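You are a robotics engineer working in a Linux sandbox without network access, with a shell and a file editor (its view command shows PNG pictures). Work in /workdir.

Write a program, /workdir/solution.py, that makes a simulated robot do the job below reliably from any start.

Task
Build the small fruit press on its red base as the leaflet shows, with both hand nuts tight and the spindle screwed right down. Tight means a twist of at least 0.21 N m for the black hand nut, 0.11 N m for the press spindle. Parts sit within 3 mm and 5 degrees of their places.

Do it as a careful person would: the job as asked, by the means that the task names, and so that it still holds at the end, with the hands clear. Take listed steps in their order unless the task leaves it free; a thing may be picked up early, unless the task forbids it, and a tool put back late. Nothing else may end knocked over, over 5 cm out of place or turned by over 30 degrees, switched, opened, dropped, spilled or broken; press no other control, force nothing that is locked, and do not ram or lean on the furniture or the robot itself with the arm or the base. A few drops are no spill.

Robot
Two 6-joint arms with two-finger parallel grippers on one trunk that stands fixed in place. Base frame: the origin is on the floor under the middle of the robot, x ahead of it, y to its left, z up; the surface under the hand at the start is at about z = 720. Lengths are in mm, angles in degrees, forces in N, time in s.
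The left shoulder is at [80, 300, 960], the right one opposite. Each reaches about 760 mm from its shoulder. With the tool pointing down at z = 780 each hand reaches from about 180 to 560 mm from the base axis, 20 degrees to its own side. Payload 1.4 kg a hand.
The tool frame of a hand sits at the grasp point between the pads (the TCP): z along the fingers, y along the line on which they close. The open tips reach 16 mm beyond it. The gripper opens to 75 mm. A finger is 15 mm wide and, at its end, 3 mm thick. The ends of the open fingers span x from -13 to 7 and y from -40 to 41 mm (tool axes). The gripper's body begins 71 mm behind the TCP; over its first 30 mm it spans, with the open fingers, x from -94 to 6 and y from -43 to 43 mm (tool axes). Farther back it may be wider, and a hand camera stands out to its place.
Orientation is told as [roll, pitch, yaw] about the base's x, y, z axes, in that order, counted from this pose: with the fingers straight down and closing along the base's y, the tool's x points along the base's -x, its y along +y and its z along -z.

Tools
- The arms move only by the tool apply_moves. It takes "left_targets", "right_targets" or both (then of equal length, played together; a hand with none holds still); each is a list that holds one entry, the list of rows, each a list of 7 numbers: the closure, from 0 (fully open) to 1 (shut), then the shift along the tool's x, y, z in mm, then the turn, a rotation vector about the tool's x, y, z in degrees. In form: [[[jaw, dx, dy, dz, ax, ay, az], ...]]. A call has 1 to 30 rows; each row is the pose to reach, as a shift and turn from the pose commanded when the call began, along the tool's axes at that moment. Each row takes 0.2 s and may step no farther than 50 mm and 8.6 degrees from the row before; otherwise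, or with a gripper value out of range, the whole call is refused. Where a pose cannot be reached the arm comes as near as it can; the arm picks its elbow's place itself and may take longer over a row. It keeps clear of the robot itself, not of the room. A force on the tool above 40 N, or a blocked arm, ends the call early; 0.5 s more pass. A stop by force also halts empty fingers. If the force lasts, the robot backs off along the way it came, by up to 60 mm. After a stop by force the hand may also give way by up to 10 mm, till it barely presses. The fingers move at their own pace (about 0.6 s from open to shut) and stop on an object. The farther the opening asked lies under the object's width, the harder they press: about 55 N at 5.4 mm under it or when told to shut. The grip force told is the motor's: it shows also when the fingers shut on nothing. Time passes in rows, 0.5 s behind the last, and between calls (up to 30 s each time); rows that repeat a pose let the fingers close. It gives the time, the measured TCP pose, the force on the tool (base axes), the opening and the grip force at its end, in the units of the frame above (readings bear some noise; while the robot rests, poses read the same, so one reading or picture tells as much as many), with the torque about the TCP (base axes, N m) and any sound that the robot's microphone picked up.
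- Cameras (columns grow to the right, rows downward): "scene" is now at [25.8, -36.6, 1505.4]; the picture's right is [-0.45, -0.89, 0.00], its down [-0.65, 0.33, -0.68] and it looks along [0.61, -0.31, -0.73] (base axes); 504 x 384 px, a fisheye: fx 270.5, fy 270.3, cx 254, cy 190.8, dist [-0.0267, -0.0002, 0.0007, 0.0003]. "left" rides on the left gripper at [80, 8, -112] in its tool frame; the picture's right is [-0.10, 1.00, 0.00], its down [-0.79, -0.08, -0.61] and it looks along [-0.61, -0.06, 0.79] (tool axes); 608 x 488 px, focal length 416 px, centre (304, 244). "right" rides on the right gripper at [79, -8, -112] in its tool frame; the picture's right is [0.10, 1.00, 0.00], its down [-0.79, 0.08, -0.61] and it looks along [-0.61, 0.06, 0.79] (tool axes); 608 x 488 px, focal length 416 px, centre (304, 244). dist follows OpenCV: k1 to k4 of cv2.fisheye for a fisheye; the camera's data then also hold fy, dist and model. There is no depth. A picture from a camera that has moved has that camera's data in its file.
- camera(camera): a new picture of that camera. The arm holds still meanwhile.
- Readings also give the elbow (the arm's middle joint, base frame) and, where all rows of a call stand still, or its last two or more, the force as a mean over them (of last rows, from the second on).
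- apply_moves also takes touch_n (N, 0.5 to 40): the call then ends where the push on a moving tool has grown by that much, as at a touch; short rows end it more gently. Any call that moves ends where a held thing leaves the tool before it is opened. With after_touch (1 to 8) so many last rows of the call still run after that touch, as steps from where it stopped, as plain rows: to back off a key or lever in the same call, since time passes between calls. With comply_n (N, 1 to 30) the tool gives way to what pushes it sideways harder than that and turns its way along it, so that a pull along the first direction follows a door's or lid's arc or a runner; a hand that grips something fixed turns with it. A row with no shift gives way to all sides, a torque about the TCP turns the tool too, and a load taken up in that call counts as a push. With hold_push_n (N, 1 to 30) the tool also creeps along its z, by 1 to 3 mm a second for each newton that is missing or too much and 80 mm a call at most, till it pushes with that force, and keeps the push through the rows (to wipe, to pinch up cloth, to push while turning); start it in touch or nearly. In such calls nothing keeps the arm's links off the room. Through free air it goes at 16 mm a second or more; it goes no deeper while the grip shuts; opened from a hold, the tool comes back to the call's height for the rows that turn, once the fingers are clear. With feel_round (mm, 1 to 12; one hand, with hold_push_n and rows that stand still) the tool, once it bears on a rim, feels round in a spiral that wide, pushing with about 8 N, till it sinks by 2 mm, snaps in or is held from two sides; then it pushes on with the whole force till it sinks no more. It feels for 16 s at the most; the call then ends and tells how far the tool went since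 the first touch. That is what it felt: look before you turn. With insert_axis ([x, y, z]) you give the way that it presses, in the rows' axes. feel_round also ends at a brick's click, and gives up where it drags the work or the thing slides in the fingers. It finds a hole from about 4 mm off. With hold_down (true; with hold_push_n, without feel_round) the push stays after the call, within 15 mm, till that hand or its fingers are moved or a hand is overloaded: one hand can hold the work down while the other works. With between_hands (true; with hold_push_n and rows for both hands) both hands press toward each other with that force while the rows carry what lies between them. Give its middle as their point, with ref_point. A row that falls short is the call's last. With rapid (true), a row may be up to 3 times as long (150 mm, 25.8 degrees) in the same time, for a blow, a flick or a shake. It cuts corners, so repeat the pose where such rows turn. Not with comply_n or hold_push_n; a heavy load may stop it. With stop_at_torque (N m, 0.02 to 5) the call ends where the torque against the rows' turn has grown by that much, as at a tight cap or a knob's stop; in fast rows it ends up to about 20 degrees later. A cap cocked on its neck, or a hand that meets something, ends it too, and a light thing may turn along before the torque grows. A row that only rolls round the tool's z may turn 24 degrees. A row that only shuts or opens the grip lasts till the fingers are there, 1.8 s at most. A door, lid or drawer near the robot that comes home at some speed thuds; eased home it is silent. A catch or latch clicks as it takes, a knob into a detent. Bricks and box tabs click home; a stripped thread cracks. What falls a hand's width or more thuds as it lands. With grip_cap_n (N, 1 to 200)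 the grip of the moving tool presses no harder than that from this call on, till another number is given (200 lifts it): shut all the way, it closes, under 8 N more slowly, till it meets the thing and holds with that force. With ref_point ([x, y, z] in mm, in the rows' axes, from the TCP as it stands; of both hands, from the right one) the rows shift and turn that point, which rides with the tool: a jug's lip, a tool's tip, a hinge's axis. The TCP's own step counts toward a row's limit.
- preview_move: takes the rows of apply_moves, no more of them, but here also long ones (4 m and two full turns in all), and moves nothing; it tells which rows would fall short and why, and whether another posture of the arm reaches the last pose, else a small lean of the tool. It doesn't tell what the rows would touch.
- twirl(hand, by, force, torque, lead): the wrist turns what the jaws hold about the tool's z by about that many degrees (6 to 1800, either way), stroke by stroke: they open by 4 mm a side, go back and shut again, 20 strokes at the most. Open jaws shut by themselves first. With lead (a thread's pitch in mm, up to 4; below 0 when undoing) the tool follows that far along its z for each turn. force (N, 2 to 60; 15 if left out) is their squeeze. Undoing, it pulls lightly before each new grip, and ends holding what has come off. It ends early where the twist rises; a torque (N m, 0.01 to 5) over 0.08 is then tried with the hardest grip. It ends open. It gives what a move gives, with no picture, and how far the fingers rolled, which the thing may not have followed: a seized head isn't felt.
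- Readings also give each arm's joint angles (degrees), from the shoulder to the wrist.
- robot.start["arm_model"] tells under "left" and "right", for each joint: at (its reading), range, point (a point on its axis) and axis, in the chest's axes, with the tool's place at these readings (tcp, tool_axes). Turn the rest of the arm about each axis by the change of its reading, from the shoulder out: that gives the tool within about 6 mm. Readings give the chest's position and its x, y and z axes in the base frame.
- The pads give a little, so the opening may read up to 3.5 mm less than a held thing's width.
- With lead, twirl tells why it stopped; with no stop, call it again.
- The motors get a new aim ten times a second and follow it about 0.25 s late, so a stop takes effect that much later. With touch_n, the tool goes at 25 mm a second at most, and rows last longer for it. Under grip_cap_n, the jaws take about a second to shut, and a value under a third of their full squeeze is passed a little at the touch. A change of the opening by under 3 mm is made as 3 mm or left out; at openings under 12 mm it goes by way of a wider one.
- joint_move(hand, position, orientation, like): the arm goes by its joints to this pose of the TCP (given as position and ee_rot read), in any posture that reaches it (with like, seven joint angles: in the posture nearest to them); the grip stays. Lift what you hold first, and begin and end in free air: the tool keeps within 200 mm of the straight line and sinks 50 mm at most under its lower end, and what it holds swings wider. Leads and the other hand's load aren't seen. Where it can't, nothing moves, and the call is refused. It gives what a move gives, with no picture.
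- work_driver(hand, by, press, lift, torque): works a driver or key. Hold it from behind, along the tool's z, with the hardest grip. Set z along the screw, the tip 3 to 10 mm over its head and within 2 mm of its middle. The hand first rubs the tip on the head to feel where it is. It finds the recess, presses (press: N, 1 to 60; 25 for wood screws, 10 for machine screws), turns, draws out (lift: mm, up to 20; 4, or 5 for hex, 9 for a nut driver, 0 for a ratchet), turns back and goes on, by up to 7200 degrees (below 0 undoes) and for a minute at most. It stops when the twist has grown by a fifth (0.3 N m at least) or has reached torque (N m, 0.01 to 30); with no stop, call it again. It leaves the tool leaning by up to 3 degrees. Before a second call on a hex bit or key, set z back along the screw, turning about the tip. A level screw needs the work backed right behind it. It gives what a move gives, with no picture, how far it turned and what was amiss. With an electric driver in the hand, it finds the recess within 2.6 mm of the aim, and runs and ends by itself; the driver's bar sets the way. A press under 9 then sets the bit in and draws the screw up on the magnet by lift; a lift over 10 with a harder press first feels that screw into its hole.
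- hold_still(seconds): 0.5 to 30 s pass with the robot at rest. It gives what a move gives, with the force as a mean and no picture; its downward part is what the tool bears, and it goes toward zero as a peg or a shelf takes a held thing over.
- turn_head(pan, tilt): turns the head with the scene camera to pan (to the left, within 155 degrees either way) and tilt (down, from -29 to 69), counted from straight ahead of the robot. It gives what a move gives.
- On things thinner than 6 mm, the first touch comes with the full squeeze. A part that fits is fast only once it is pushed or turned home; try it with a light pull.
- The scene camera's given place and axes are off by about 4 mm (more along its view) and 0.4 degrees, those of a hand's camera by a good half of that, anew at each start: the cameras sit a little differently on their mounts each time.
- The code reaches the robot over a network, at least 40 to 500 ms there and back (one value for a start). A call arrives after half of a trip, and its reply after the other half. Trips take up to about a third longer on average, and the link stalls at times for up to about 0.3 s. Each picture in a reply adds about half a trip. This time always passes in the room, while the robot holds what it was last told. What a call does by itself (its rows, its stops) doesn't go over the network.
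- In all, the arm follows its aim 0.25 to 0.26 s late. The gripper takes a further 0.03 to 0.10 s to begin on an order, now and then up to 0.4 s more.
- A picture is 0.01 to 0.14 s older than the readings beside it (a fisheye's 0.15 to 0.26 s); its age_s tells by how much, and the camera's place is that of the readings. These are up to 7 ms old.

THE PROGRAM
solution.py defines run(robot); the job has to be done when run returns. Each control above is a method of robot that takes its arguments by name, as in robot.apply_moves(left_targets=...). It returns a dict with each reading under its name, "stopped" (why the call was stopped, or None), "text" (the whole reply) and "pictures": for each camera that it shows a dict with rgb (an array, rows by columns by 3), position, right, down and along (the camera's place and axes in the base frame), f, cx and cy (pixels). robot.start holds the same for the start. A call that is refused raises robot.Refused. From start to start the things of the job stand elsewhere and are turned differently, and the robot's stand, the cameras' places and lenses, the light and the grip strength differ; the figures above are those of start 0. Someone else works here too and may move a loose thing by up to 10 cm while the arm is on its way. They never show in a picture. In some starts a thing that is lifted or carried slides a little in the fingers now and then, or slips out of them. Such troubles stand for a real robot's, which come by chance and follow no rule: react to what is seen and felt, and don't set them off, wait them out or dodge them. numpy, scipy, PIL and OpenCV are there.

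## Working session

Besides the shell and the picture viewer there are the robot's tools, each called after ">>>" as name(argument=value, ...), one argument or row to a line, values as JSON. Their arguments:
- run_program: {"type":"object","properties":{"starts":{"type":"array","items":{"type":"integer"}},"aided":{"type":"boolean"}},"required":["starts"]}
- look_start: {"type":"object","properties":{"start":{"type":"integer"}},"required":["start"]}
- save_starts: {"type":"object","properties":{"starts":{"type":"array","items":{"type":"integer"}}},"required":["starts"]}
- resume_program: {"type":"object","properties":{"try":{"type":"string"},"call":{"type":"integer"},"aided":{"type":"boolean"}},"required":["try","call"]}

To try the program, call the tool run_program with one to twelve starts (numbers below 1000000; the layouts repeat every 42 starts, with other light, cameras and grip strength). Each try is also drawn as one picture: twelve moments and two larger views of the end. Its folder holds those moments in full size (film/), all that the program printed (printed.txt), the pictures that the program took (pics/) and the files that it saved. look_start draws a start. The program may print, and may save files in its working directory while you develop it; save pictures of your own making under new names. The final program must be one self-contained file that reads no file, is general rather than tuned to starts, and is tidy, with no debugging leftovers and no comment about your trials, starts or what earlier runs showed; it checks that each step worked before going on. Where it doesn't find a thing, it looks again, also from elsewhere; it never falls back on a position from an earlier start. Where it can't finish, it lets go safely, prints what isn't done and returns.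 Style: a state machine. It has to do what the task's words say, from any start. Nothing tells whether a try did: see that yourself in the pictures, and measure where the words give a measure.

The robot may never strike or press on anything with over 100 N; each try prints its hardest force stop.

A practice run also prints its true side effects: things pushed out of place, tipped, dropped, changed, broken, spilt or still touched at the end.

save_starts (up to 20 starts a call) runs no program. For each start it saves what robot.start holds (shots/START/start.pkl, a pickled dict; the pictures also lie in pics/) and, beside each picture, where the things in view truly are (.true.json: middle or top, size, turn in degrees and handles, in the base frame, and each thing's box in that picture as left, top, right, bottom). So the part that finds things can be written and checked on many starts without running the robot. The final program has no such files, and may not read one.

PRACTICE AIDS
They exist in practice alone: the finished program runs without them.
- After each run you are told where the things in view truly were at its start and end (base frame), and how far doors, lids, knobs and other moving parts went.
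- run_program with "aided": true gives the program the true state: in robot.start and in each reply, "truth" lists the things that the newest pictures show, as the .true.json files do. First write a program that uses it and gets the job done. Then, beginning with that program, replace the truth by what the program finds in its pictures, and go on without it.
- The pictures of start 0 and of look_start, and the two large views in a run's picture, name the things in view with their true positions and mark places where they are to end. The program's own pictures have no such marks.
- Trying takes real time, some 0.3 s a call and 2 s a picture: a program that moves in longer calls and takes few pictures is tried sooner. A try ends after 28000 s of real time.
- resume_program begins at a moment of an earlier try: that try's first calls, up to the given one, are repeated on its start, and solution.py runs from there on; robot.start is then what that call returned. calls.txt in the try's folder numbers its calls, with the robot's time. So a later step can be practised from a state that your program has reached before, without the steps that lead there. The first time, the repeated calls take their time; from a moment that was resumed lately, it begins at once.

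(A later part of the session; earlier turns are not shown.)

```bash
cd /workdir; cat src/a_geom.py src/b_shape.py src/c_parts.py
```

```text
import itertools

import cv2
import numpy as np
from scipy.optimize import linear_sum_assignment
from scipy.spatial import ConvexHull
from scipy.spatial.transform import Rotation

# ---------------------------------------------------------------- rigid motions (mm, degrees)

X, Y, Z = np.eye(3)
DOWNWARD = np.diag([-1.0, 1.0, -1.0])


def unit(v):
    return v / np.maximum(np.linalg.norm(v, axis=-1, keepdims=True), 1e-12)


def rot(vector):
    return cv2.Rodrigues(np.radians(np.asarray(vector, float)))[0]


def rotvec(matrix):
    return Rotation.from_matrix(matrix[:3, :3]).as_rotvec(degrees=True)


def pose(position=(0, 0, 0), rotation=None):
    frame = np.eye(4)
    frame[:3, 3] = position
    if rotation is not None:
        frame[:3, :3] = rotation
    return frame


def upright(x, y, z, yaw=0.0):
    return pose((x, y, z), rot(Z * yaw))


def twist(vector):
    """The motion given by a shift and a rotation vector."""
    return pose(vector[:3], rot(vector[3:6]))


def untwist(frame):
    return np.r_[frame[:3, 3], rotvec(frame)]


def inv(frame):
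    return pose(-frame[:3, :3].T @ frame[:3, 3], frame[:3, :3].T)


def carry(frame, points):
    return np.asarray(points, float) @ frame[:3, :3].T + frame[:3, 3]


def shifted(frame, vector):
    return pose(frame[:3, 3] + vector, frame[:3, :3])


def turned(frame, vector, point):
    """The frame after a turn about a point of the frame it is given in."""
    return pose(point, rot(vector)) @ pose(-np.asarray(point, float)) @ frame


def yaw_of(frame):
    return np.degrees(np.arctan2(frame[1, 0], frame[0, 0]))


def lean_of(frame):
    return np.degrees(np.arccos(np.clip(frame[2, 2], -1, 1)))


def wrap(angle, period=360.0):
    return (angle + period / 2) % period - period / 2


def compass(angles):
    angles = np.radians(angles)
    return np.stack([np.cos(angles), np.sin(angles), np.zeros_like(angles)], -1)


# ---------------------------------------------------------------- shapes

ANY = np.zeros(3)
LIGHTER = unit(np.ones(3))
DARKER = -LIGHTER
REDDER = unit(np.array([0.5, -1.0, -0.3]))


class Shape:
    """Edge samples to be found in pictures, and convex solids that hide things and may be hit.

    Each sample has a tangent, a direction towards its own face, and the tint by which that face
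    differs from what lies across the edge. A sample with a radius lies on a rod's outline.
    """

    def __init__(self):
        self.points, self.tangents, self.sides, self.tints = (np.zeros((0, 3)) for _ in range(4))
        self.radii = np.zeros(0)
        self.solids = []

    def add(self, points, tangents, sides, tint, radius=0.0):
        for name, value in zip(("points", "tangents", "sides", "tints"), (points, tangents, sides, tint)):
            setattr(self, name, np.vstack([getattr(self, name), np.broadcast_to(value, points.shape)]))
        self.radii = np.r_[self.radii, np.full(len(points), radius)]

    def line(self, a, b, side, tint, count, radius=0.0):
        a, b = np.asarray(a, float), np.asarray(b, float)
        share = (np.arange(count)[:, None] + 0.75) / (count + 0.5)
        self.add(a + share * (b - a), unit(b - a), side, tint, radius)

    def rectangle(self, frame, half_x, half_y, tint, counts, inside=True):
        """The four edges of a rectangle; counts are the samples along x and along y."""
        for sign in (1, -1):
            way = -sign if inside else sign
            ends = carry(frame, [(-half_x, sign * half_y, 0), (half_x, sign * half_y, 0)])
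            self.line(*ends, way * frame[:3, 1], tint, counts[0])
            ends = carry(frame, [(sign * half_x, -half_y, 0), (sign * half_x, half_y, 0)])
            self.line(*ends, way * frame[:3, 0], tint, counts[1])

    def circle(self, centre, radius, tint, count, inside=True):
        out = compass((np.arange(count) + 0.5) * 360 / count)
        self.add(np.asarray(centre, float) + radius * out, np.cross(Z, out), -out if inside else out, tint)

    def outline(self, a, b, radius, tint, count):
        for sign in (1, -1):
            self.line(a, b, ANY, tint, count, sign * radius)

    def hull(self, corners):
        corners = np.asarray(corners, float)
        planes = np.unique(np.round(ConvexHull(corners).equations, 4), axis=0)
        middle = corners.mean(0)
        self.solids.append((planes, middle, np.linalg.norm(corners - middle, axis=1).max()))

    def box(self, frame, half_x, half_y, low, high):
        self.hull(carry(frame, list(itertools.product((-half_x, half_x), (-half_y, half_y), (low, high)))))

    def drum(self, x, y, radius, low, high):
        ring = radius * compass(np.arange(0, 360, 22.5)) + (x, y, 0)
        self.hull(np.vstack([ring + low * Z, ring + high * Z]))

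    def tube(self, inner, outer, low, high):
        for angle in range(0, 360, 15):
            ends = compass(np.array([angle, angle + 15.0]))
            self.hull([r * e + z * Z for r in (inner * 1.009, outer) for e in ends for z in (low, high)])

    def hides(self, points, eye, margin=-0.25):
        """Which points this shape hides from the eye (both in the shape's frame)."""
        hidden = np.zeros(len(points), bool)
        rays = eye - points
        ways = unit(rays)
        for planes, middle, radius in self.solids:
            near = np.linalg.norm(np.cross(ways, middle - eye), axis=1) < radius + max(margin, 0)
            near = np.flatnonzero(near & ~hidden)
            if len(near):
                height = points[near] @ planes[:, :3].T + planes[:, 3] - margin
                rate = rays[near] @ planes[:, :3].T
                cut = -height / np.where(np.abs(rate) < 1e-9, 1e-9, rate)
                enter = np.where(rate <= -1e-9, cut, 0).max(1)
                leave = np.where(rate > -1e-9, cut, 1).min(1)
                hidden[near[np.maximum(enter, 0) < np.minimum(leave, 1)]] = True
        return hidden

    def distance(self, points, beyond=40.0):
        """A lower bound of each point's distance from the shape, negative inside it."""
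        least = np.full(len(points), beyond)
        for planes, middle, radius in self.solids:
            near = np.flatnonzero(((points - middle) ** 2).sum(1) < (radius + beyond) ** 2)
            if len(near):
                least[near] = np.minimum(least[near], (points[near] @ planes[:, :3].T + planes[:, 3]).max(1))
        return least

    def seen_from(self, eye):
        """The samples and their sides, with the rods' outlines as they lie for this eye."""
        points, sides = self.points.copy(), self.sides.copy()
        rods = self.radii != 0
        axis, radius = self.tangents[rods], self.radii[rods, None]
        toward = eye - points[rods]
        toward -= axis * (toward * axis).sum(1, keepdims=True)
        share = np.minimum(np.abs(radius) / np.linalg.norm(toward, axis=1, keepdims=True), 0.99)
        out = np.sign(radius) * np.cross(axis, unit(toward)) * np.sqrt(1 - share ** 2) + unit(toward) * share
        points[rods] += np.abs(radius) * out
        sides[rods] = -out
        return points, sides


# ---------------------------------------------------------------- the kit (each frame at the part's foot)

TABLE = 720.0
FLOOR = 25.8
POCKET_RADIUS = 64.6
POST = 106.0
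SHOULDER = 175.7
STUD_TOP = 202.1
SLOT_STEP = 43.0
STEM_TOP = 129.3
BAR_HEIGHT = 18.0
HANDLE = 63.0


def make_base():
    shape = Shape()
    for angle in range(0, 360, 36):
        frame = upright(0, 0, 0, angle)
        out, along = frame[:3, 0], frame[:3, 1]
        for radius, way in ((54.7, 1), (57.3, -1), (71.9, 1), (74.4, -1)):
            shape.line(*carry(frame, [(radius, -15, 49), (radius, 15, 49)]), way * out, LIGHTER, 7)
        shape.line(*carry(frame, [(54.7, -15, FLOOR), (54.7, 15, FLOOR)]), Z, DARKER, 5)
        for sign, (width, way) in itertools.product((1, -1), ((15.75, 1), (18.65, -1))):
            ends = carry(frame, [(59, sign * width, 46.9), (71, sign * width, 46.9)])
            shape.line(*ends, sign * way * along, LIGHTER, 3)
        for sign in (1, -1):
            shape.box(frame @ pose((POCKET_RADIUS, sign * 17.2, 0)), 9, 1.45, 20, 46.9)
            shape.box(frame @ pose((POCKET_RADIUS + sign * 8.55, 0, 0)), 1.3, 15.75, 20, 49)
    shape.circle((0, 0, 37), 90, ANY, 72)
    shape.circle((0, 0, 37), 85.5, LIGHTER, 72, inside=False)
    shape.tube(85.5, 90, 18, 37)
    shape.rectangle(pose((0, 0, 18)), 95, 125, ANY, (16, 20))
    shape.box(np.eye(4), 95, 125, 0, 18)
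    for y in (POST, -POST):
        shape.outline((0, y, 28), (0, y, SHOULDER - 2), 8.7, DARKER, 22)
        shape.circle((0, y, SHOULDER), 8.7, DARKER, 12)
        shape.outline((0, y, SHOULDER + 3), (0, y, STUD_TOP - 2), 5, ANY, 5)
        shape.circle((0, y, STUD_TOP), 5, ANY, 8)
        shape.drum(0, y, 8.7, 18, SHOULDER)
        shape.drum(0, y, 5, SHOULDER, STUD_TOP)
    return shape


def make_stave():
    shape = Shape()
    for a, b in itertools.product((1, -1), repeat=2):
        shape.line((a * 5.9, b * 15.45, 0), (a * 5.9, b * 15.45, 94.6), ANY, ANY, 20)
        shape.line((a * 5.9, b * 15.45, 94.6), (a * 3.1, b * 15.45, 100), ANY, ANY, 2)
    for a in (1, -1):
        for x, z in ((5.9, 94.6), (3.1, 100), (5.9, 0)):
            shape.line((a * x, -15.45, z), (a * x, 15.45, z), ANY, ANY, 7)
        shape.line((-3.1, a * 15.45, 100), (3.1, a * 15.45, 100), ANY, ANY, 2)
    shape.hull([(a * x, b * 15.45, z) for a in (1, -1) for b in (1, -1) for x, z in ((5.9, 0), (5.9, 94.6), (3.1, 100))])
    return shape


def make_rack():
    shape = Shape()
    ends = [-105] + [SLOT_STEP * slot + side * 6.5 for slot in range(-2, 3) for side in (-1, 1)] + [105]
    for low, high in zip(ends[::2], ends[1::2]):
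        block = pose(((low + high) / 2, 0, 26))
        shape.rectangle(block, (high - low) / 2, 21, LIGHTER, (4, 6))
        shape.box(block, (high - low) / 2, 21, -18, 0)
    shape.box(np.eye(4), 105, 22, 0, 8)
    return shape


def make_hoop():
    shape = Shape()
    shape.circle((0, 0, 20), 76.5, DARKER, 60)
    shape.circle((0, 0, 0), 76.5, ANY, 60)
    shape.circle((0, 0, 20), 60.8, ANY, 60, inside=False)
    shape.circle((0, 0, 0), 74, ANY, 60, inside=False)
    shape.tube(60.8, 76.5, 15, 20)
    shape.tube(73.8, 76.5, 0, 20)
    return shape


def make_plunger():
    shape = Shape()
    for radius, z, count in ((52, 2.5, 40), (52, 15.6, 40), (50, 17.7, 40), (13.9, 17.7, 16), (13.9, STEM_TOP, 20),
                             (6.2, STEM_TOP, 12), (4.8, 139, 12)):
        shape.circle((0, 0, z), radius, ANY, count)
    shape.outline((0, 0, 18), (0, 0, STEM_TOP), 13.9, ANY, 24)
    shape.outline((0, 0, STEM_TOP), (0, 0, 137.5), 6.2, ANY, 3)
    shape.drum(0, 0, 52, 0, 15.6)
    shape.drum(0, 0, 13.9, 15.6, STEM_TOP)
    shape.drum(0, 0, 6.2, STEM_TOP, 137.5)
    return shape


def make_cap():
    shape = Shape()
    shape.circle((0, 0, 0), 15, ANY, 32)
    shape.circle((0, 0, 14), 14.1, ANY, 32)
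    shape.outline((0, 0, 0), (0, 0, 13), 15, ANY, 5)
    shape.drum(0, 0, 15, 0, 13.2)
    return shape


def make_bar():
    shape = Shape()
    shape.rectangle(pose((0, 0, BAR_HEIGHT)), 122, 17, ANY, (40, 8))
    shape.rectangle(np.eye(4), 122, 17, ANY, (40, 8))
    for x, radius in ((POST, 5.4), (-POST, 5.4), (0, 6.4)):
        shape.circle((x, 0, BAR_HEIGHT), radius, DARKER, 16)
    shape.box(np.eye(4), 122, 17, 0, BAR_HEIGHT)
    return shape


def make_nut():
    shape = Shape()
    shape.circle((0, 0, 6), 16, ANY, 32)
    shape.circle((0, 0, 20), 15.9, ANY, 32)
    shape.circle((0, 0, 20), 5.1, ANY, 16)
    shape.outline((0, 0, 6), (0, 0, 20), 16, DARKER, 5)
    shape.drum(0, 0, 16, 6, 20)
    shape.drum(0, 0, 11, 0, 6)
    return shape


def make_spindle():
    shape = Shape()
    shape.circle((0, 0, 54), 13.8, ANY, 28)
    shape.circle((0, 0, 72), 13.8, ANY, 28)
    shape.outline((0, 0, 54), (0, 0, 72), 13.8, DARKER, 6)
    shape.outline((0, 0, 2), (0, 0, 54), 5.9, ANY, 14)
    for sign in (1, -1):
        shape.outline((sign * 14, 0, HANDLE), (sign * 34.5, 0, HANDLE), 5.9, DARKER, 8)
    shape.drum(0, 0, 13.8, 54, 72)
    shape.drum(0, 0, 5.9, 0, 54)
    shape.hull([(x, 5.9 * y, HANDLE + 5.9 * z) for y, z, _ in compass(np.arange(0, 360, 30)) for x in (-36, 36)])
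    return shape


def make_holder():
    shape = Shape()
    shape.drum(0, 0, 16, 0, 25)
    return shape


def make_fingers(opening):
    """The fingers' outline, as the hand's own camera sees it, in the tool's frame."""
    shape = Shape()
    for sign in (1, -1):
        tip, knee, root, back_tip, back_root = (
            (x, sign * (opening / 2 + y), z) for x, y, z in
            ((6.3, 2.4, 15), (6.3, 7.45, -12.67), (6.3, 22.26, -48), (-9.5, 0.5, 15), (-47, 1.75, -33)))
        shape.line(tip, knee, -sign * Y, DARKER, 10)
        shape.line(knee, root, -sign * Y, DARKER, 14)
        shape.line(back_tip, back_root, sign * Y, DARKER, 14)
    return shape


def finger_sections(opening):
    """For each finger, the corners of its cross-sections from the tip back."""
    sections = ((15.5, -8.5, 2.4), (-12.7, -31, 7.5), (-48, -64, 22.3), (-64, -74, 23))
    return np.array([[[(x, sign * (opening / 2 + y), z) for x, y in ((6.3, 0), (6.3, thick), (back, thick), (back, 0))]
                      for z, back, thick in sections] for sign in (1, -1)])


def make_gripper(opening):
    shape = Shape()
    for finger in finger_sections(opening):
        shape.hull(finger[:2].reshape(-1, 3))
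        shape.hull(finger[1:].reshape(-1, 3))
    shape.box(pose((-42, 0, 0)), 52, 45, -100, -60)
    return shape
```

```bash
cd /workdir; cat src/d_view.py src/e_chain.py
```

```text
# ---------------------------------------------------------------- finding shapes in pictures

EDGE_STRENGTH = 0.035
BINS = 16


class View:
    """One picture with its lens."""

    def __init__(self, picture):
        self.rgb = cv2.GaussianBlur(np.asarray(picture["rgb"], np.float32), (0, 0), 0.6)
        self.height, self.width = self.rgb.shape[:2]
        self.focal = np.array([picture["f"], picture.get("fy", picture["f"])])
        self.centre = np.array([picture["cx"], picture["cy"]]) - 0.5
        self.bend = picture["dist"] if picture.get("model") == "fisheye" else None
        axes = np.array([picture[key] for key in ("right", "down", "along")], float).T
        self.told = pose(picture["position"], Rotation.from_matrix(axes).as_matrix())
        self.floor = 0.2 * float(self.rgb.mean())
        self.maps = {}

    def project(self, points):
        flat = points[..., :2] / np.maximum(points[..., 2:], 1.0)
        if self.bend is not None:
            r = np.maximum(np.linalg.norm(flat, axis=-1, keepdims=True), 1e-9)
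            angle = np.arctan(r)
            flat = flat / r * angle * (1 + sum(k * angle ** (2 * i + 2) for i, k in enumerate(self.bend)))
        return flat * self.focal + self.centre

    def within(self, pixels, border=3):
        return ((pixels > border) & (pixels < (self.width - 1 - border, self.height - 1 - border))).all(-1)

    def colours(self, pixels):
        pixels = np.asarray(pixels, np.float32)
        grid = pixels.reshape(len(pixels), -1, 2)
        found = cv2.remap(self.rgb, grid, None, cv2.INTER_LINEAR, borderMode=cv2.BORDER_REPLICATE)
        return found.reshape(pixels.shape[:-1] + (3,))

    def edge_map(self, tint, sector):
        """How much each pixel looks like an edge of this tint whose normal lies in this sector."""
        key = (tuple(tint), sector if tint.any() else sector % (BINS // 2))
        if "slopes" not in self.maps:
            level = cv2.GaussianBlur(self.rgb.mean(2), (0, 0), 2)[..., None] + self.floor
            self.maps["slopes"] = [cv2.Sobel(self.rgb, cv2.CV_32F, 1 - i, i) / 8 / level for i in (0, 1)]
        if key not in self.maps:
            gx, gy = self.maps["slopes"]
            c, s = compass(sector * 360.0 / BINS)[:2].astype(np.float32)
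            across, along = gx * c + gy * s, gy * c - gx * s
            if tint.any():
                across, along = across @ tint.astype(np.float32), np.abs(along @ tint.astype(np.float32))
            else:
                across, along = np.linalg.norm(across, axis=2), np.linalg.norm(along, axis=2)
            clean = np.maximum(across - 1.5 * along, 0)
            self.maps[key] = cv2.GaussianBlur(clean / (clean + 2 * EDGE_STRENGTH), (0, 0), 1.0)
        return self.maps[key]


class Trace:
    """The visible edge samples of a shape in a view.

    The shape's frame and those of the screens, (shape, frame, margin), are in the camera's frame.
    """

    def __init__(self, view, shape, frame, screens=(), border=3):
        self.view = view
        eye = inv(frame)[:3, 3]
        points, sides = shape.seen_from(eye)
        placed = carry(frame, points)
        pixels = view.project(placed)
        along = view.project(carry(frame, points + 0.5 * shape.tangents)) - pixels
        scale = 0.5 * view.focal[0] / np.linalg.norm(placed, axis=1)
        keep = (placed[:, 2] > 20) & view.within(pixels, border) & (np.linalg.norm(along, axis=1) > 0.2 * scale)
        keep[keep] = ~shape.hides(points[keep], eye)
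        for screen, where, margin in screens:
            back = inv(where)
            keep[keep] = ~screen.hides(carry(back, placed[keep]), back[:3, 3], margin)
        normals = unit(along)[:, ::-1] * (1, -1)
        own = view.project(carry(frame, points + 0.5 * sides)) - pixels
        normals *= np.where((own * normals).sum(1) < 0, -1, 1)[:, None]
        self.index = np.flatnonzero(keep)
        self.points, self.pixels, self.normals = points[keep], pixels[keep], normals[keep]
        self.tints = shape.tints[keep]

    def offsets(self, frame):
        """How far each sample moves along its normal when the shape goes to this frame."""
        return ((self.view.project(carry(frame, self.points)) - self.pixels) * self.normals).sum(1)

    def scan(self, reach):
        """Finds the edges that cross each sample's normal."""
        steps = np.arange(-np.ceil(reach) - 1.0, np.ceil(reach) + 1.01, 0.5)
        if not len(self.points):
            self.places = self.strengths = np.zeros((0, 1))
            return
        line = self.pixels[:, None] + steps[:, None] * self.normals[:, None]
        beside = (self.normals[:, ::-1] * (1, -1))[:, None]
        profile = sum(self.view.colours(line + k * beside) for k in (-1.5, -0.5, 0.5, 1.5)) / 4
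        slope = profile[:, 2:] - profile[:, :-2]
        slope[:, 1:-1] = (slope[:, :-2] + 2 * slope[:, 1:-1] + slope[:, 2:]) / 4
        signed = self.tints.any(1)[:, None]
        slope = np.where(signed, (slope * self.tints[:, None]).sum(2), np.linalg.norm(slope, axis=2))
        before, here, after = slope[:, :-2], slope[:, 1:-1], slope[:, 2:]
        peak = (here > before) & (here >= after) & (here > 0)
        self.places = steps[2:-2] + 0.25 * (before - after) / np.minimum(before - 2 * here + after, -1e-6) * peak
        self.strengths = peak * here / (profile[:, 2:-2].mean(2) + self.view.floor)

    def match(self, offsets, spread):
        """The likeliest edge for each sample, and the weight it deserves."""
        merit = self.strengths / (self.strengths + 4 * EDGE_STRENGTH)
        best = (merit * np.exp(-0.5 * ((self.places - offsets[:, None]) / spread) ** 2)).argmax(1)
        rows = np.arange(len(best))
        places, strengths = self.places[rows, best], self.strengths[rows, best]
        weights = np.clip(strengths / EDGE_STRENGTH - 0.4, 0, 1)
        return places, weights * np.maximum(1 - ((places - offsets) / (2.5 * spread)) ** 2, 0) ** 2

    def votes(self, reach):
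        """The mean edge response for every shift of the samples by up to reach pixels."""
        total = np.zeros((2 * reach + 1, 2 * reach + 1), np.float32)
        sectors = np.round(np.arctan2(self.normals[:, 1], self.normals[:, 0]) * BINS / (2 * np.pi)).astype(int)
        for (u, v), tint, sector in zip(np.round(self.pixels).astype(int), self.tints, sectors % BINS):
            left, top = max(u - reach, 0), max(v - reach, 0)
            part = self.view.edge_map(tint, sector)[top:max(v + reach + 1, 0), left:max(u + reach + 1, 0)]
            left, top = left - u + reach, top - v + reach
            total[top:top + part.shape[0], left:left + part.shape[1]] += part
        return total / max(len(self.pixels), 1)


class Fit:
    """Adjusts parameters, under a Gaussian prior about zero, till shapes lie on a view's edges.

    scene(parameters) gives the shapes' frames in the camera's frame; the shapes hide each other.
    """

    def __init__(self, view, shapes, scene, sigma, screens=(), start=None):
        self.view, self.shapes, self.scene, self.screens = view, shapes, scene, list(screens)
        self.sigma = np.asarray(sigma, float)
        self.x = np.zeros(len(self.sigma)) if start is None else np.array(start, float)
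        self.covariance = np.diag(self.sigma ** 2)
        self.found = self.expected = np.zeros(len(shapes))

    def traces(self, border=3):
        frames = self.scene(self.x)
        bodies = [(shape, frame, -0.25) for shape, frame in zip(self.shapes, frames)]
        return [Trace(self.view, shape, frame, bodies[:i] + bodies[i + 1:] + self.screens, border)
                for i, (shape, frame, _) in enumerate(bodies)]

    def slopes(self, measure):
        here = measure(self.x)
        return here, np.array([(measure(self.x + 0.01 * e) - here) / 0.01 for e in np.eye(len(self.x))]).T

    def step(self, slopes, misses, weights):
        normal = slopes.T @ (slopes * weights[:, None]) + np.diag(self.sigma ** -2)
        self.covariance = np.linalg.inv(normal)
        self.x = self.x + self.covariance @ (slopes.T @ (weights * misses) - self.x / self.sigma ** 2)

    def search(self, reach, starts=None, which=0):
        """Slides one shape over the picture from each start and moves it to the best place."""
        best = (-1.0, self.x, None, None)
        for start in [self.x] if starts is None else starts:
            self.x = np.array(start, float)
            trace = self.traces()[which]
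            if len(trace.points) >= 8:
                votes = trace.votes(reach)
                v, u = np.unravel_index(votes.argmax(), votes.shape)
                if votes[v, u] > best[0]:
                    best = (float(votes[v, u]), self.x, trace, np.array([u, v]) - reach)
        score, self.x, trace, shift = best
        if trace is not None:
            goal = (trace.pixels + shift).ravel()
            for _ in range(3):
                here, slopes = self.slopes(
                    lambda x: self.view.project(carry(self.scene(x)[which], trace.points)).ravel())
                self.step(slopes, goal - here, np.full(len(goal), 10.0 / len(goal)))
        return score

    def refine(self, spreads=(3.0, 1.5, 0.8, 0.6)):
        for spread in spreads:
            traces = self.traces()
            for trace in traces:
                trace.scan(2.5 * spread + 1)

            def measure(x):
                return np.concatenate([t.offsets(frame) for t, frame in zip(traces, self.scene(x))])

            for _ in range(4):
                pairs = [t.match(t.offsets(frame), spread) for t, frame in zip(traces, self.scene(self.x))]
                places, weights = (np.concatenate(column) for column in zip(*pairs))
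                here, slopes = self.slopes(measure)
                self.step(slopes, places - here, weights / (2 * spread) ** 2)
        self.found = np.array([(weights > 0.3).sum() for _, weights in pairs])
        self.expected = np.array([len(weights) for _, weights in pairs])
        return self

    @property
    def share(self):
        """For each shape, the part of its visible samples that lie on edges."""
        return self.found / np.maximum(self.expected, 1)


# ---------------------------------------------------------------- arm kinematics and calibration

LEVER = np.array([1, 1, 1, 200, 200, 200.0])


class Chain:
    """An arm's kinematics as its motors tell them. Works on stacks of joint vectors."""

    def __init__(self, start, side):
        model = start["arm_model"][side]
        chest = pose(start["chest position"], Rotation.from_matrix(np.transpose(start["chest axes"])).as_matrix())
        real = np.linalg.norm(model["axis"], axis=1) > 0.5
        self.rest = np.array(model["at"])[real]
        self.low, self.high = (np.array(model["range"])[real] + (1, -1)).T
        self.points = carry(chest, np.array(model["point"])[real])
        self.axes = unit(np.array(model["axis"])[real] @ chest[:3, :3].T)
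        self.tool = chest @ pose(model["tcp"], Rotation.from_matrix(np.transpose(model["tool_axes"])).as_matrix())

    def links(self, joints):
        """The tool's frames, and the joints' axes and points."""
        angles = np.radians(np.atleast_2d(joints) - self.rest)[..., None, None]
        frame = np.tile(np.eye(4), (len(angles), 1, 1))
        axes, points = [], []
        for i, (axis, point) in enumerate(zip(self.axes, self.points)):
            axes.append(frame[:, :3, :3] @ axis)
            points.append(frame[:, :3, :3] @ point + frame[:, :3, 3])
            spin = np.zeros((4, 4))
            spin[:3, :3] = np.cross(np.eye(3), axis)
            spin[:3, 3] = np.cross(point, axis)
            frame = frame @ (np.eye(4) + np.sin(angles[:, i]) * spin + (1 - np.cos(angles[:, i])) * (spin @ spin))
        return frame @ self.tool, np.stack(axes, 1), np.stack(points, 1)

    def forward(self, joints):
        frames = self.links(joints)[0]
        return frames if np.ndim(joints) > 1 else frames[0]

    def solve(self, frames, seed):
        """The joints nearest to the seed for each frame, and by how much they miss it."""
        goals = np.reshape(frames, (-1, 4, 4))
        joints = np.array(np.broadcast_to(seed, (len(goals), 6)), float)
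        miss = np.full(len(goals), np.inf)
        for _ in range(30):
            busy = np.flatnonzero(miss > 0.01)
            if not len(busy):
                break
            tool, axes, points = self.links(joints[busy])
            turn = Rotation.from_matrix(goals[busy, :3, :3] @ tool[:, :3, :3].transpose(0, 2, 1)).as_rotvec()
            error = np.hstack([goals[busy, :3, 3] - tool[:, :3, 3], turn]) * LEVER
            miss[busy] = np.linalg.norm(error, axis=1)
            rates = np.concatenate([np.cross(axes, tool[:, None, :3, 3] - points), axes], 2) * LEVER
            step = np.linalg.solve(rates @ rates.transpose(0, 2, 1) + 25 * np.eye(6), rates @ error[..., None])
            step = np.degrees(step[..., 0])
            step /= np.maximum(np.abs(step).max(1, keepdims=True) / 25, 1)
            joints[busy] = np.clip(joints[busy] + step, self.low, self.high)
        return (joints, miss) if np.ndim(frames) > 2 else (joints[0], miss[0])

    def slack(self, joints):
        """How many degrees the tightest joint has left; a stretched elbow counts as tight."""
        return (np.minimum(joints - self.low, self.high - joints) - (3, 3, 20, 3, 3, 3)).min(-1)

    def weight(self, joints):
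        """The rough torque of the arm's own weight on each joint."""
        tool, axes, points = self.links(joints)
        hand = tool[:, :3, 3] + tool[:, :3, :3] @ (-40, 0, -100)
        masses = [(1.4, (points[:, 1] + points[:, 2]) / 2), (1.0, (points[:, 2] + points[:, 3]) / 2),
                  (0.45, points[:, 4]), (0.4, points[:, 5]), (0.75, hand)]
        torque = np.zeros((len(tool), 6))
        for link, (mass, place) in enumerate(masses, 2):
            levers = np.cross(place[:, None] - points[:, :link], -Z)
            torque[:, :link] += 0.00981 * mass * (axes[:, :link] * levers).sum(2)
        return torque


class Calibration:
    """Where the hand and its camera truly are, learnt from pictures of the press's base.

    Parameters: joint offsets, joint scale errors, sag under weight, the arm's footing, the hand's seat.
    """

    SIGMA = np.r_[1.5, 1.5, 1.5, 3, 3, 3, [0.3] * 6, 0.01, 0.08, 0.2, 0.3, 0.2, 0.01, 8, 8, 5, 0.8, 0.8, 0.5,
                  1, 1, 1, 0.2, 0.2, 0.2]
    SCATTER = np.array([0.4, 0.4, 0.4, 0.07, 0.07, 0.07])

    def __init__(self, chain, mount):
        self.chain, self.mount = chain, mount
        self.x = np.zeros(len(self.SIGMA))
        self.covariance = np.diag(self.SIGMA ** 2)
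        self.sightings = []

    def bends(self, joints, x):
        sag = self.chain.weight(joints) - (0, 8.5, 5.6, 0.5, 0, 0)
        return x[:6] + x[6:12] * np.radians(joints - self.chain.rest) + x[12:18] * sag

    def footing(self, x):
        return pose(self.chain.points[0]) @ twist(x[18:24]) @ pose(-self.chain.points[0])

    def true(self, joints, x=None):
        """The tool's true frames for joints as they are read."""
        x = self.x if x is None else x
        frames = self.footing(x) @ self.chain.forward(joints + self.bends(np.atleast_2d(joints), x)) @ twist(x[24:])
        return frames if np.ndim(joints) > 1 else frames[0]

    def joints(self, frames, seed):
        """The joints to be read when the tool truly is at these frames, and the misses."""
        goals = inv(self.footing(self.x)) @ np.reshape(frames, (-1, 4, 4)) @ inv(twist(self.x[24:]))
        bent, miss = self.chain.solve(goals, seed)
        joints = bent - self.bends(bent - self.bends(bent, self.x), self.x)
        return (joints, miss) if np.ndim(frames) > 2 else (joints[0], miss[0])

    def misses(self, joints, cameras, x):
        off = np.linalg.inv(cameras) @ self.true(joints, x) @ self.mount
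        return np.hstack([off[:, :3, 3], Rotation.from_matrix(off[:, :3, :3]).as_rotvec(degrees=True)])

    def doubt(self, joints):
        """For each joint vector, the standard deviations of the camera's pose, as a twist in its own frame."""
        joints = np.atleast_2d(joints)
        cameras = self.true(joints) @ self.mount
        slopes = np.stack([self.misses(joints, cameras, x) for x in self.x + 0.01 * np.eye(len(self.x))], 2) / 0.01
        return np.sqrt((slopes @ self.covariance * slopes).sum(2) + self.SCATTER ** 2)

    def learn(self, joints, camera, covariance):
        """Adds a measured camera pose and fits the parameters anew."""
        weight = np.linalg.cholesky(np.linalg.inv(covariance + np.diag(self.SCATTER ** 2))).T
        self.sightings.append((joints, camera, weight))
        joints, cameras, weights = (np.array(column) for column in zip(*self.sightings))

        def weighed(x):
            return (weights @ self.misses(joints, cameras, x)[..., None])[..., 0]

        for turn in range(3):
            here = weighed(self.x)
            trust = np.repeat(1 / np.sqrt(1 + (turn > 0) * (here ** 2).sum(1) / 16), 6)
            slopes = np.array([weighed(x) - here for x in self.x + 0.01 * np.eye(len(self.x))]) / 0.01
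            slopes = slopes.reshape(len(self.x), -1) * trust
            self.covariance = np.linalg.inv(slopes @ slopes.T + np.diag(self.SIGMA ** -2))
            self.x = self.x - self.covariance @ (slopes @ (trust * here.ravel()) + self.x / self.SIGMA ** 2)


class Friction:
    """How far each joint's command must lead the joint: a droop, and a drag in the way it moves."""

    def __init__(self):
        self.state = np.c_[np.zeros(6), (0.28, 0.3, 0.15, 0.2, 0.3, 0.2)]
        self.covariance = np.tile(np.diag([0.3, 0.1]) ** 2, (6, 1, 1))

    def bounded(self, lead):
        droop, drag = self.state.T
        return np.clip(lead, droop - drag, droop + drag)

    def lead(self, lead, step):
        """The lead that a step of the joints calls for, given the lead before it."""
        droop, drag = self.state.T
        return lead + (droop + drag * np.sign(step) - lead) * np.minimum(np.abs(step) / 0.12, 1)

    def learn(self, lead, step):
        """Takes in the lead seen after a move through free air that ended with this step."""
        self.covariance += np.diag([0.07, 0.015]) ** 2
        for joint in np.flatnonzero(np.abs(step) > 0.15):
            slope = np.array([1, np.sign(step[joint])])
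            spread = self.covariance[joint] @ slope
            gain = spread / (slope @ spread + 0.13 ** 2)
            self.state[joint] += gain * np.clip(lead[joint] - slope @ self.state[joint], -1.2, 1.2)
            self.covariance[joint] -= np.outer(gain, spread)
        self.state[:, 1] = np.clip(self.state[:, 1], 0.05, 0.8)
```

```bash
cd /workdir; cat src/f_arm.py
```

```text
# ---------------------------------------------------------------- the room as far as it is known, and the arms

GEAR_PLAY = 0.1
STIFFNESS = np.array([1.4, 1.4, 1.4, 0.175, 0.175, 0.175])


class Trouble(Exception):
    """A step did not go as it should."""


class Stopped(Trouble):
    """A move ended early."""


class Thing:
    def __init__(self, name, shape, frame):
        self.name, self.shape, self.frame = name, shape, frame
        self.built = False


class Room:
    """The things found so far. Whatever lies beyond the kit's area counts as occupied, and so does
    the area itself, up to the height of the clutter, till it has been surveyed."""

    def __init__(self, base):
        self.base = base
        body = Shape()
        body.box(np.eye(4), 122, 400, TABLE, 930)
        for y in (300, -300):
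            body.drum(65, y, 65, 930, 1000)
        self.things = [base, Thing("robot", body, np.eye(4))]
        self.far, self.right, self.left = base.frame[0, 3] + 245, base.frame[1, 3] - 420, base.frame[1, 3] + 420
        self.clutter = 140.0

    def named(self, name):
        return [thing for thing in self.things if thing.name == name]

    def clearance(self, points, ignore=()):
        flat = points.reshape(-1, 3)
        x, y, z = flat.T
        least = np.maximum(np.minimum(self.far - x, np.minimum(self.left - y, y - self.right)), z - TABLE - 240)
        least = np.minimum(np.maximum(least, 260 - x), z - TABLE - self.clutter)
        for thing in self.things:
            if thing not in ignore:
                least = np.minimum(least, thing.shape.distance(carry(inv(thing.frame), flat), 90.0))
        return least.reshape(points.shape[:-1])


def heading(yaw, tilt):
    """The tool's orientation: leaning forward by tilt, with forward turned left by yaw."""
    return rot(Z * yaw) @ rot(-Y * tilt) @ DOWNWARD


def between(a, b, shares):
    """Frames on the straight way from a to b."""
    turn = rotvec(inv(a) @ b)
    return np.array([pose(a[:3, 3] + s * (b[:3, 3] - a[:3, 3]), a[:3, :3] @ rot(s * turn)) for s in shares])


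def eased(count):
    """Shares of a way that takes count rows at full pace, with a gentle start and end."""
    pace = np.r_[0.5, np.ones(count - 1), 0.4, 0.1] if count > 1 else np.ones(1)
    return np.cumsum(pace) / pace.sum()


def apart(a, b):
    step = untwist(inv(a) @ b)
    return np.linalg.norm(step[:3]), np.linalg.norm(step[3:])


def hand_balls(opening):
    """Balls (x, y, z, radius) that stand for the hand in collision checks, in the tool's frame."""
    balls = []
    for finger in finger_sections(opening):
        for near, far, count in zip(finger, finger[1:], (5, 3, 2)):
            for share in np.arange(count) / count:
                ring = near + share * (far - near)
                steps = np.linspace(0, 1, 3 if count == 5 else 6)[:, None]
                for a, b in ((0, 3), (1, 2)):
                    balls += [(*point, 0.08 * max(-point[2] - 5, 0)) for point in ring[a] + steps * (ring[b] - ring[a])]
    balls += [(x, y, -78, 16) for x in np.linspace(-80, -6, 5) for y in np.linspace(-33, 33, 5)]
    balls += [(-44, 0, -115, 40), (-44, 0, -150, 40), (0, 0, -130, 18), (30, 0, -130, 18), (58, 0, -125, 18),
              (84, 0, -118, 20)]
    return np.array(balls)


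class Arm:
    """One arm. Its joints are the motors' readings; its frames are true ones."""

    def __init__(self, robot, side, room):
        self.robot, self.side, self.room = robot, side, room
        self.chain = Chain(robot.start, side)
        self.outward = np.sign(self.chain.points[0, 1])
        self.joints, self.slop = self.chain.rest, 0.0
        self.note(robot.start)
        self.told_mount = inv(self.chain.forward(self.joints)) @ View(robot.start["pictures"][side]).told
        self.calibration = Calibration(self.chain, self.told_mount)
        self.friction = Friction()
        self.wanted = self.command = self.joints
        self.bias = np.eye(4)
        self.closure = 0.0
        self.load = self.in_hand = None

    def note(self, reply):
        rotation = Rotation.from_euler("xyz", reply[self.side + "_ee_rot"], degrees=True).as_matrix() @ DOWNWARD
        self.locate(pose(reply[self.side + "_position"], rotation), np.delete(reply[self.side + "_joint angles"], 2))
        self.opening = reply[self.side + "_opening"]
        self.force = np.array(reply[self.side + "_wrist_force"])
        self.moment = np.array(reply[self.side + "_moment"])

    def locate(self, read, seed):
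        """Takes in a read pose. The first joint's link trails its motor within the gear's play."""
        joints = self.chain.solve(read, seed)[0]
        self.slop = np.clip(joints[0] - self.joints[0], -GEAR_PLAY, GEAR_PLAY)
        joints[0] -= self.slop
        self.joints = joints

    def frame_at(self, joints):
        return self.bias @ self.calibration.true(joints)

    @property
    def tool(self):
        return self.frame_at(self.joints)

    @property
    def eye(self):
        return self.tool @ self.calibration.mount

    def look(self):
        view = View(self.robot.camera(camera=self.side)["pictures"][self.side])
        self.locate(view.told @ inv(self.told_mount), self.joints)
        return view

    def bearing(self, point):
        """The direction from the shoulder to a point."""
        x, y = (point - self.chain.points[0])[:2]
        return np.degrees(np.arctan2(y, x))

    def reach(self, frames):
        """The joints for each frame, and the degrees they have to spare (negative if out of reach)."""
        joints, miss = self.calibration.joints(frames, self.chain.rest)
        return joints, np.where(miss < 0.2, self.chain.slack(joints), -99.0)

    def clearance(self, joints, opening=None, ignore=(), laden=True):
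        """For each joint vector, how far the hand, the forearm and the load stay from the room's things."""
        joints = np.atleast_2d(joints)
        balls = hand_balls(self.opening if opening is None else opening)
        if self.load and laden:
            skin = carry(self.in_hand, self.load.shape.points)
            balls = np.vstack([balls, np.c_[skin, np.abs(self.load.shape.radii)]])
        tools, pivots = self.calibration.true(joints), self.chain.links(joints)[2]
        points = balls[:, :3] @ tools[:, :3, :3].transpose(0, 2, 1) + tools[:, None, :3, 3]
        forearm = pivots[:, 3:4] + np.linspace(0, 0.6, 4)[:, None] * (pivots[:, 2:3] - pivots[:, 3:4])
        points = np.concatenate([points, forearm, pivots[:, 4:]], 1)
        radii = np.r_[balls[:, 3], [45.0] * 6]
        return (self.room.clearance(points, (self.load, *ignore)) - radii).min(1)

    def column(self, frame, lowest=0.0):
        """Of the frames straight over this one, the lowest that is well clear of the room, else the best in reach."""
        rises = lowest + np.arange(0, 150, 10.0)
        frames = np.array([shifted(frame, rise * Z) for rise in rises])
        joints, slack = self.reach(frames)
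        count = max(np.cumprod(slack > 3).sum(), 1)
        room, rises = self.clearance(joints[:count]), rises[:count]
        return frames[np.where(room >= 25, 1000 - rises, room + 0.08 * rises).argmax()]

    def send(self, commands, **options):
        """Runs one row for each joint command. Raises Trouble if the arm is stopped."""
        for first in range(0, len(commands), 20):
            chunk = np.array(commands[first:first + 20])
            back = inv(self.chain.forward(self.command))
            rows = [[self.closure, *untwist(back @ frame).tolist()] for frame in self.chain.forward(chunk)]
            reply = self.robot.apply_moves(**{self.side + "_targets": [rows]}, **options)
            self.note(reply)
            self.command = chunk[-1]
            if reply["stopped"] or "out of reach" in reply["text"]:
                self.wanted, self.command = self.joints, self.joints + np.eye(6)[0] * self.slop
                LOG('STOP', reply["stopped"], [l for l in reply["text"].split('\n') if 'reach' in l])
                raise Stopped(f"the {self.side} arm was stopped: {reply['stopped'] or 'out of reach'}")

    def follow(self, path, free=True, **options):
        """Leads the joints along a path: in free air from where they are, else from where they should be."""
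        last = self.joints if free else self.wanted
        lead, commands, run = self.friction.bounded(self.command - last), [], np.zeros(6)
        for joints in path:
            lead = self.friction.lead(lead, joints - last)
            run = np.where(run * (joints - last) < 0, 0, run) + joints - last
            commands.append(joints + lead)
            last = joints
        self.wanted = last
        self.send(commands, **options)
        if free:
            self.friction.learn(self.command - self.joints, run)

    def push(self, point, force):
        """Strains the joints, beyond their friction, so that a point of the tool pushes with this force."""
        axes, pivots = (links[0] for links in self.chain.links(self.joints)[1:])
        strain = np.cross(axes, point - pivots) @ force / 1000 / STIFFNESS
        goal = self.joints + strain + self.friction.lead(self.friction.state[:, 0], strain)
        self.wanted = self.joints + strain
        self.send([self.command + share * (goal - self.command) for share in (0.25, 0.5, 0.75, 1, 1, 1, 1)])

    def path_through(self, frames):
        path, miss = self.calibration.joints(inv(self.bias) @ np.asarray(frames), self.joints)
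        if miss.max() > 10:
            raise Trouble(f"the {self.side} arm can't reach there")
        return path

    def go(self, goal, pace=22.0, free=True):
        """Goes straight to the goal, by at most pace mm a row."""
        start = self.tool if free else self.frame_at(self.wanted)
        shift, turn = apart(start, goal)
        count = int(max(shift / pace, turn / 6.0)) + 1
        self.follow(self.path_through(between(start, goal, eased(count))), free)

    def settle(self, goal, within=0.6, pace=22.0):
        """Goes to the goal through free air and corrects what is left over."""
        for _ in range(4):
            self.go(goal, pace)
            if np.abs((self.tool - goal)[:3, 3] * (1, 1, 0.6)).max() < within:
                break

    def route(self, goal):
        """A joint path to the goal by two corners, which are moved about till it keeps clear of the room."""
        start = self.joints
        ends = self.clearance([start, goal])

        def rated(detour):
            corners = [start, *np.clip(detour + (start, goal), self.chain.low + 4, self.chain.high - 4), goal]
            path = np.vstack([np.linspace(a, b, int(np.abs((b - a) * (1, 1, 1, .5, .5, .4)).max() / 1.5) + 2)
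                              for a, b in zip(corners, corners[1:])])
            places = self.chain.forward(path)[:, :3, 3]
            gone = np.r_[0, np.cumsum(np.linalg.norm(np.diff(places, axis=0), axis=1))]
            wanted = np.minimum(25, np.minimum(ends[0] + 0.15 * gone, ends[1] + 0.15 * (gone[-1] - gone)) - 2)
            return (self.clearance(path) - np.minimum(wanted, 0.75 * wanted)).min(), detour, path

        lifts = [np.array([0, -1.0, 0, 0.5, 0, 0]) * k for k in (0, 7, 14, 24)] + [np.array([0, -22, 12, 8, 0, 0.0])]
        detours = sorted(map(np.array, itertools.product(lifts, lifts)), key=lambda pair: np.abs(pair).sum())
        best, dice = rated(detours[0]), np.random.default_rng(0)
        for turn in range(1, 150):
            if best[0] >= 0:
                break
            nudge = dice.normal(0, dice.choice((3, 10)), (2, 6)) * (dice.random((2, 1)) < 0.7)
            best = max(best, rated(detours[turn] if turn < len(detours) else best[1] + nudge), key=lambda way: way[0])
        LOG('  route', turn, best[0], ends)
        if best[0] < -8:
            raise Trouble(f"no clear way for the {self.side} arm")
        return best[2]

    def travel(self, goal):
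        """Goes to the goal frame by a clear way."""
        joints, slack = self.reach(goal)
        if slack < -8:
            raise Trouble(f"the {self.side} arm can't reach there")
        path = self.route(joints)
        frames = self.chain.forward(path)
        steps = np.array([apart(a, b) for a, b in zip(frames, frames[1:])]) / ((32 if self.load else 38), 7.0)
        gone = np.r_[0, np.cumsum(steps.max(1) + 1e-9)]
        marks = eased(int(gone[-1]) + 1) * gone[-1]
        self.bias = np.eye(4)
        self.follow(np.array([np.interp(marks, gone, column) for column in path.T]).T)

    def set_opening(self, opening, **options):
        """Moves the fingers, with the arm at ease where it is."""
        self.closure = float(np.clip(1 - opening / 75.0, 0, 1))
        self.follow([self.joints] * 3, **options)

    def viewpoint(self, point, yaw, tilt, distance):
        """The tool's frame from which the camera sees the point, beside the fingers, at this distance."""
        spot = self.calibration.mount[:3, 3] + distance * unit(np.array([-0.38, 0, 1]))
        rotation = heading(self.bearing(point) + yaw, tilt)
        return pose(point - rotation @ spot, rotation)

    def screens(self, ignore=()):
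        """Everything that may hide something from the hand's camera."""
        back, hand = inv(self.eye), inv(self.calibration.mount)
        found = [(make_gripper(self.opening), hand, 1.5)]
        return found + [(thing.shape, hand @ self.in_hand if thing is self.load else back @ thing.frame, 1.5)
                        for thing in self.room.things if thing not in ignore]

    def park(self):
        if self.outward * self.tool[1, 3] < 450 or self.tool[2, 3] < TABLE + 280:
            self.travel(pose((240, self.outward * 480, TABLE + 310), heading(self.outward * 45, 10)))

    def find_mount(self, view):
        """Finds where the camera sits on the hand, from the fingers' outline."""
        mount = self.told_mount
        fit = Fit(view, [make_fingers(self.opening)], lambda x: [inv(mount @ twist(x))], [2, 2, 3, 0.2, 0.2, 0.2])
        fit.search(20)
        fit.refine((4, 2, 1, 0.6))
        LOG('mount', fit.x, fit.share)
        if fit.share[0] > 0.8:
            self.calibration.mount = mount @ twist(fit.x)
        return fit.share[0] > 0.8

    def sight_base(self, view):
        """Measures the camera's pose from the base in the view, and from the crossbar once that is on.

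        An empty hand that sees enough of it learns from that for good.
        """
        marks = [self.room.base] + [thing for thing in self.room.named("crossbar") if thing.built]
        eye, doubt = self.eye, self.calibration.doubt(self.joints)[0]
        fit = Fit(view, [mark.shape for mark in marks], lambda x: [inv(eye @ twist(x)) @ mark.frame for mark in marks],
                  3 * doubt, self.screens(marks))
        if doubt[3:].max() > 0.4:
            fit.search(70, [(0, 0, 0, 0, 0, roll) for roll in doubt[5] * np.linspace(-2, 2, 5)])
            fit.refine((5, 3))
        fit.refine()
        LOG('  base', self.side, fit.x, fit.found, fit.share)
        if fit.found.sum() < max(20, 0.65 * fit.expected.sum()):
            return False
        if not self.load and fit.found[0] >= 60:
            self.calibration.learn(self.joints, eye @ twist(fit.x), 4 * fit.covariance)
        self.bias = eye @ twist(fit.x) @ inv(self.calibration.true(self.joints) @ self.calibration.mount)
        return True

    def calibrate(self, count):
        """Looks at the base from the places of which the calibration knows least, till it has so many sightings."""
        centre = self.room.base.frame[:3, 3] + 60 * Z
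        frames = np.array([self.viewpoint(centre, yaw, tilt, distance) for yaw in range(-80, 81, 20)
                           for tilt in (5, 15, 25, 35, 45) for distance in (230, 270, 320, 380, 430)])
        joints, slack = self.reach(frames)
        merit = np.where((slack > 8) & (self.clearance(joints) > 35), 0.0, -np.inf)
        choice = (merit - np.abs(joints - self.chain.rest).sum(1) + 3 * self.clearance(joints)).argmax()
        for _ in range(count + 6):
            if len(self.calibration.sightings) >= count:
                return
            if self.calibration.sightings:
                choice = (merit + np.linalg.norm(self.calibration.doubt(joints) / Calibration.SCATTER, axis=1)).argmax()
            merit[choice] = -np.inf
            self.travel(frames[choice])
            view = self.look()
            if self.calibration.mount is not self.told_mount or self.find_mount(view):
                self.sight_base(view)
            choice = (merit - np.abs(joints - self.joints).sum(1)).argmax()
        raise Trouble(f"the {self.side} hand's camera did not find the base")
```

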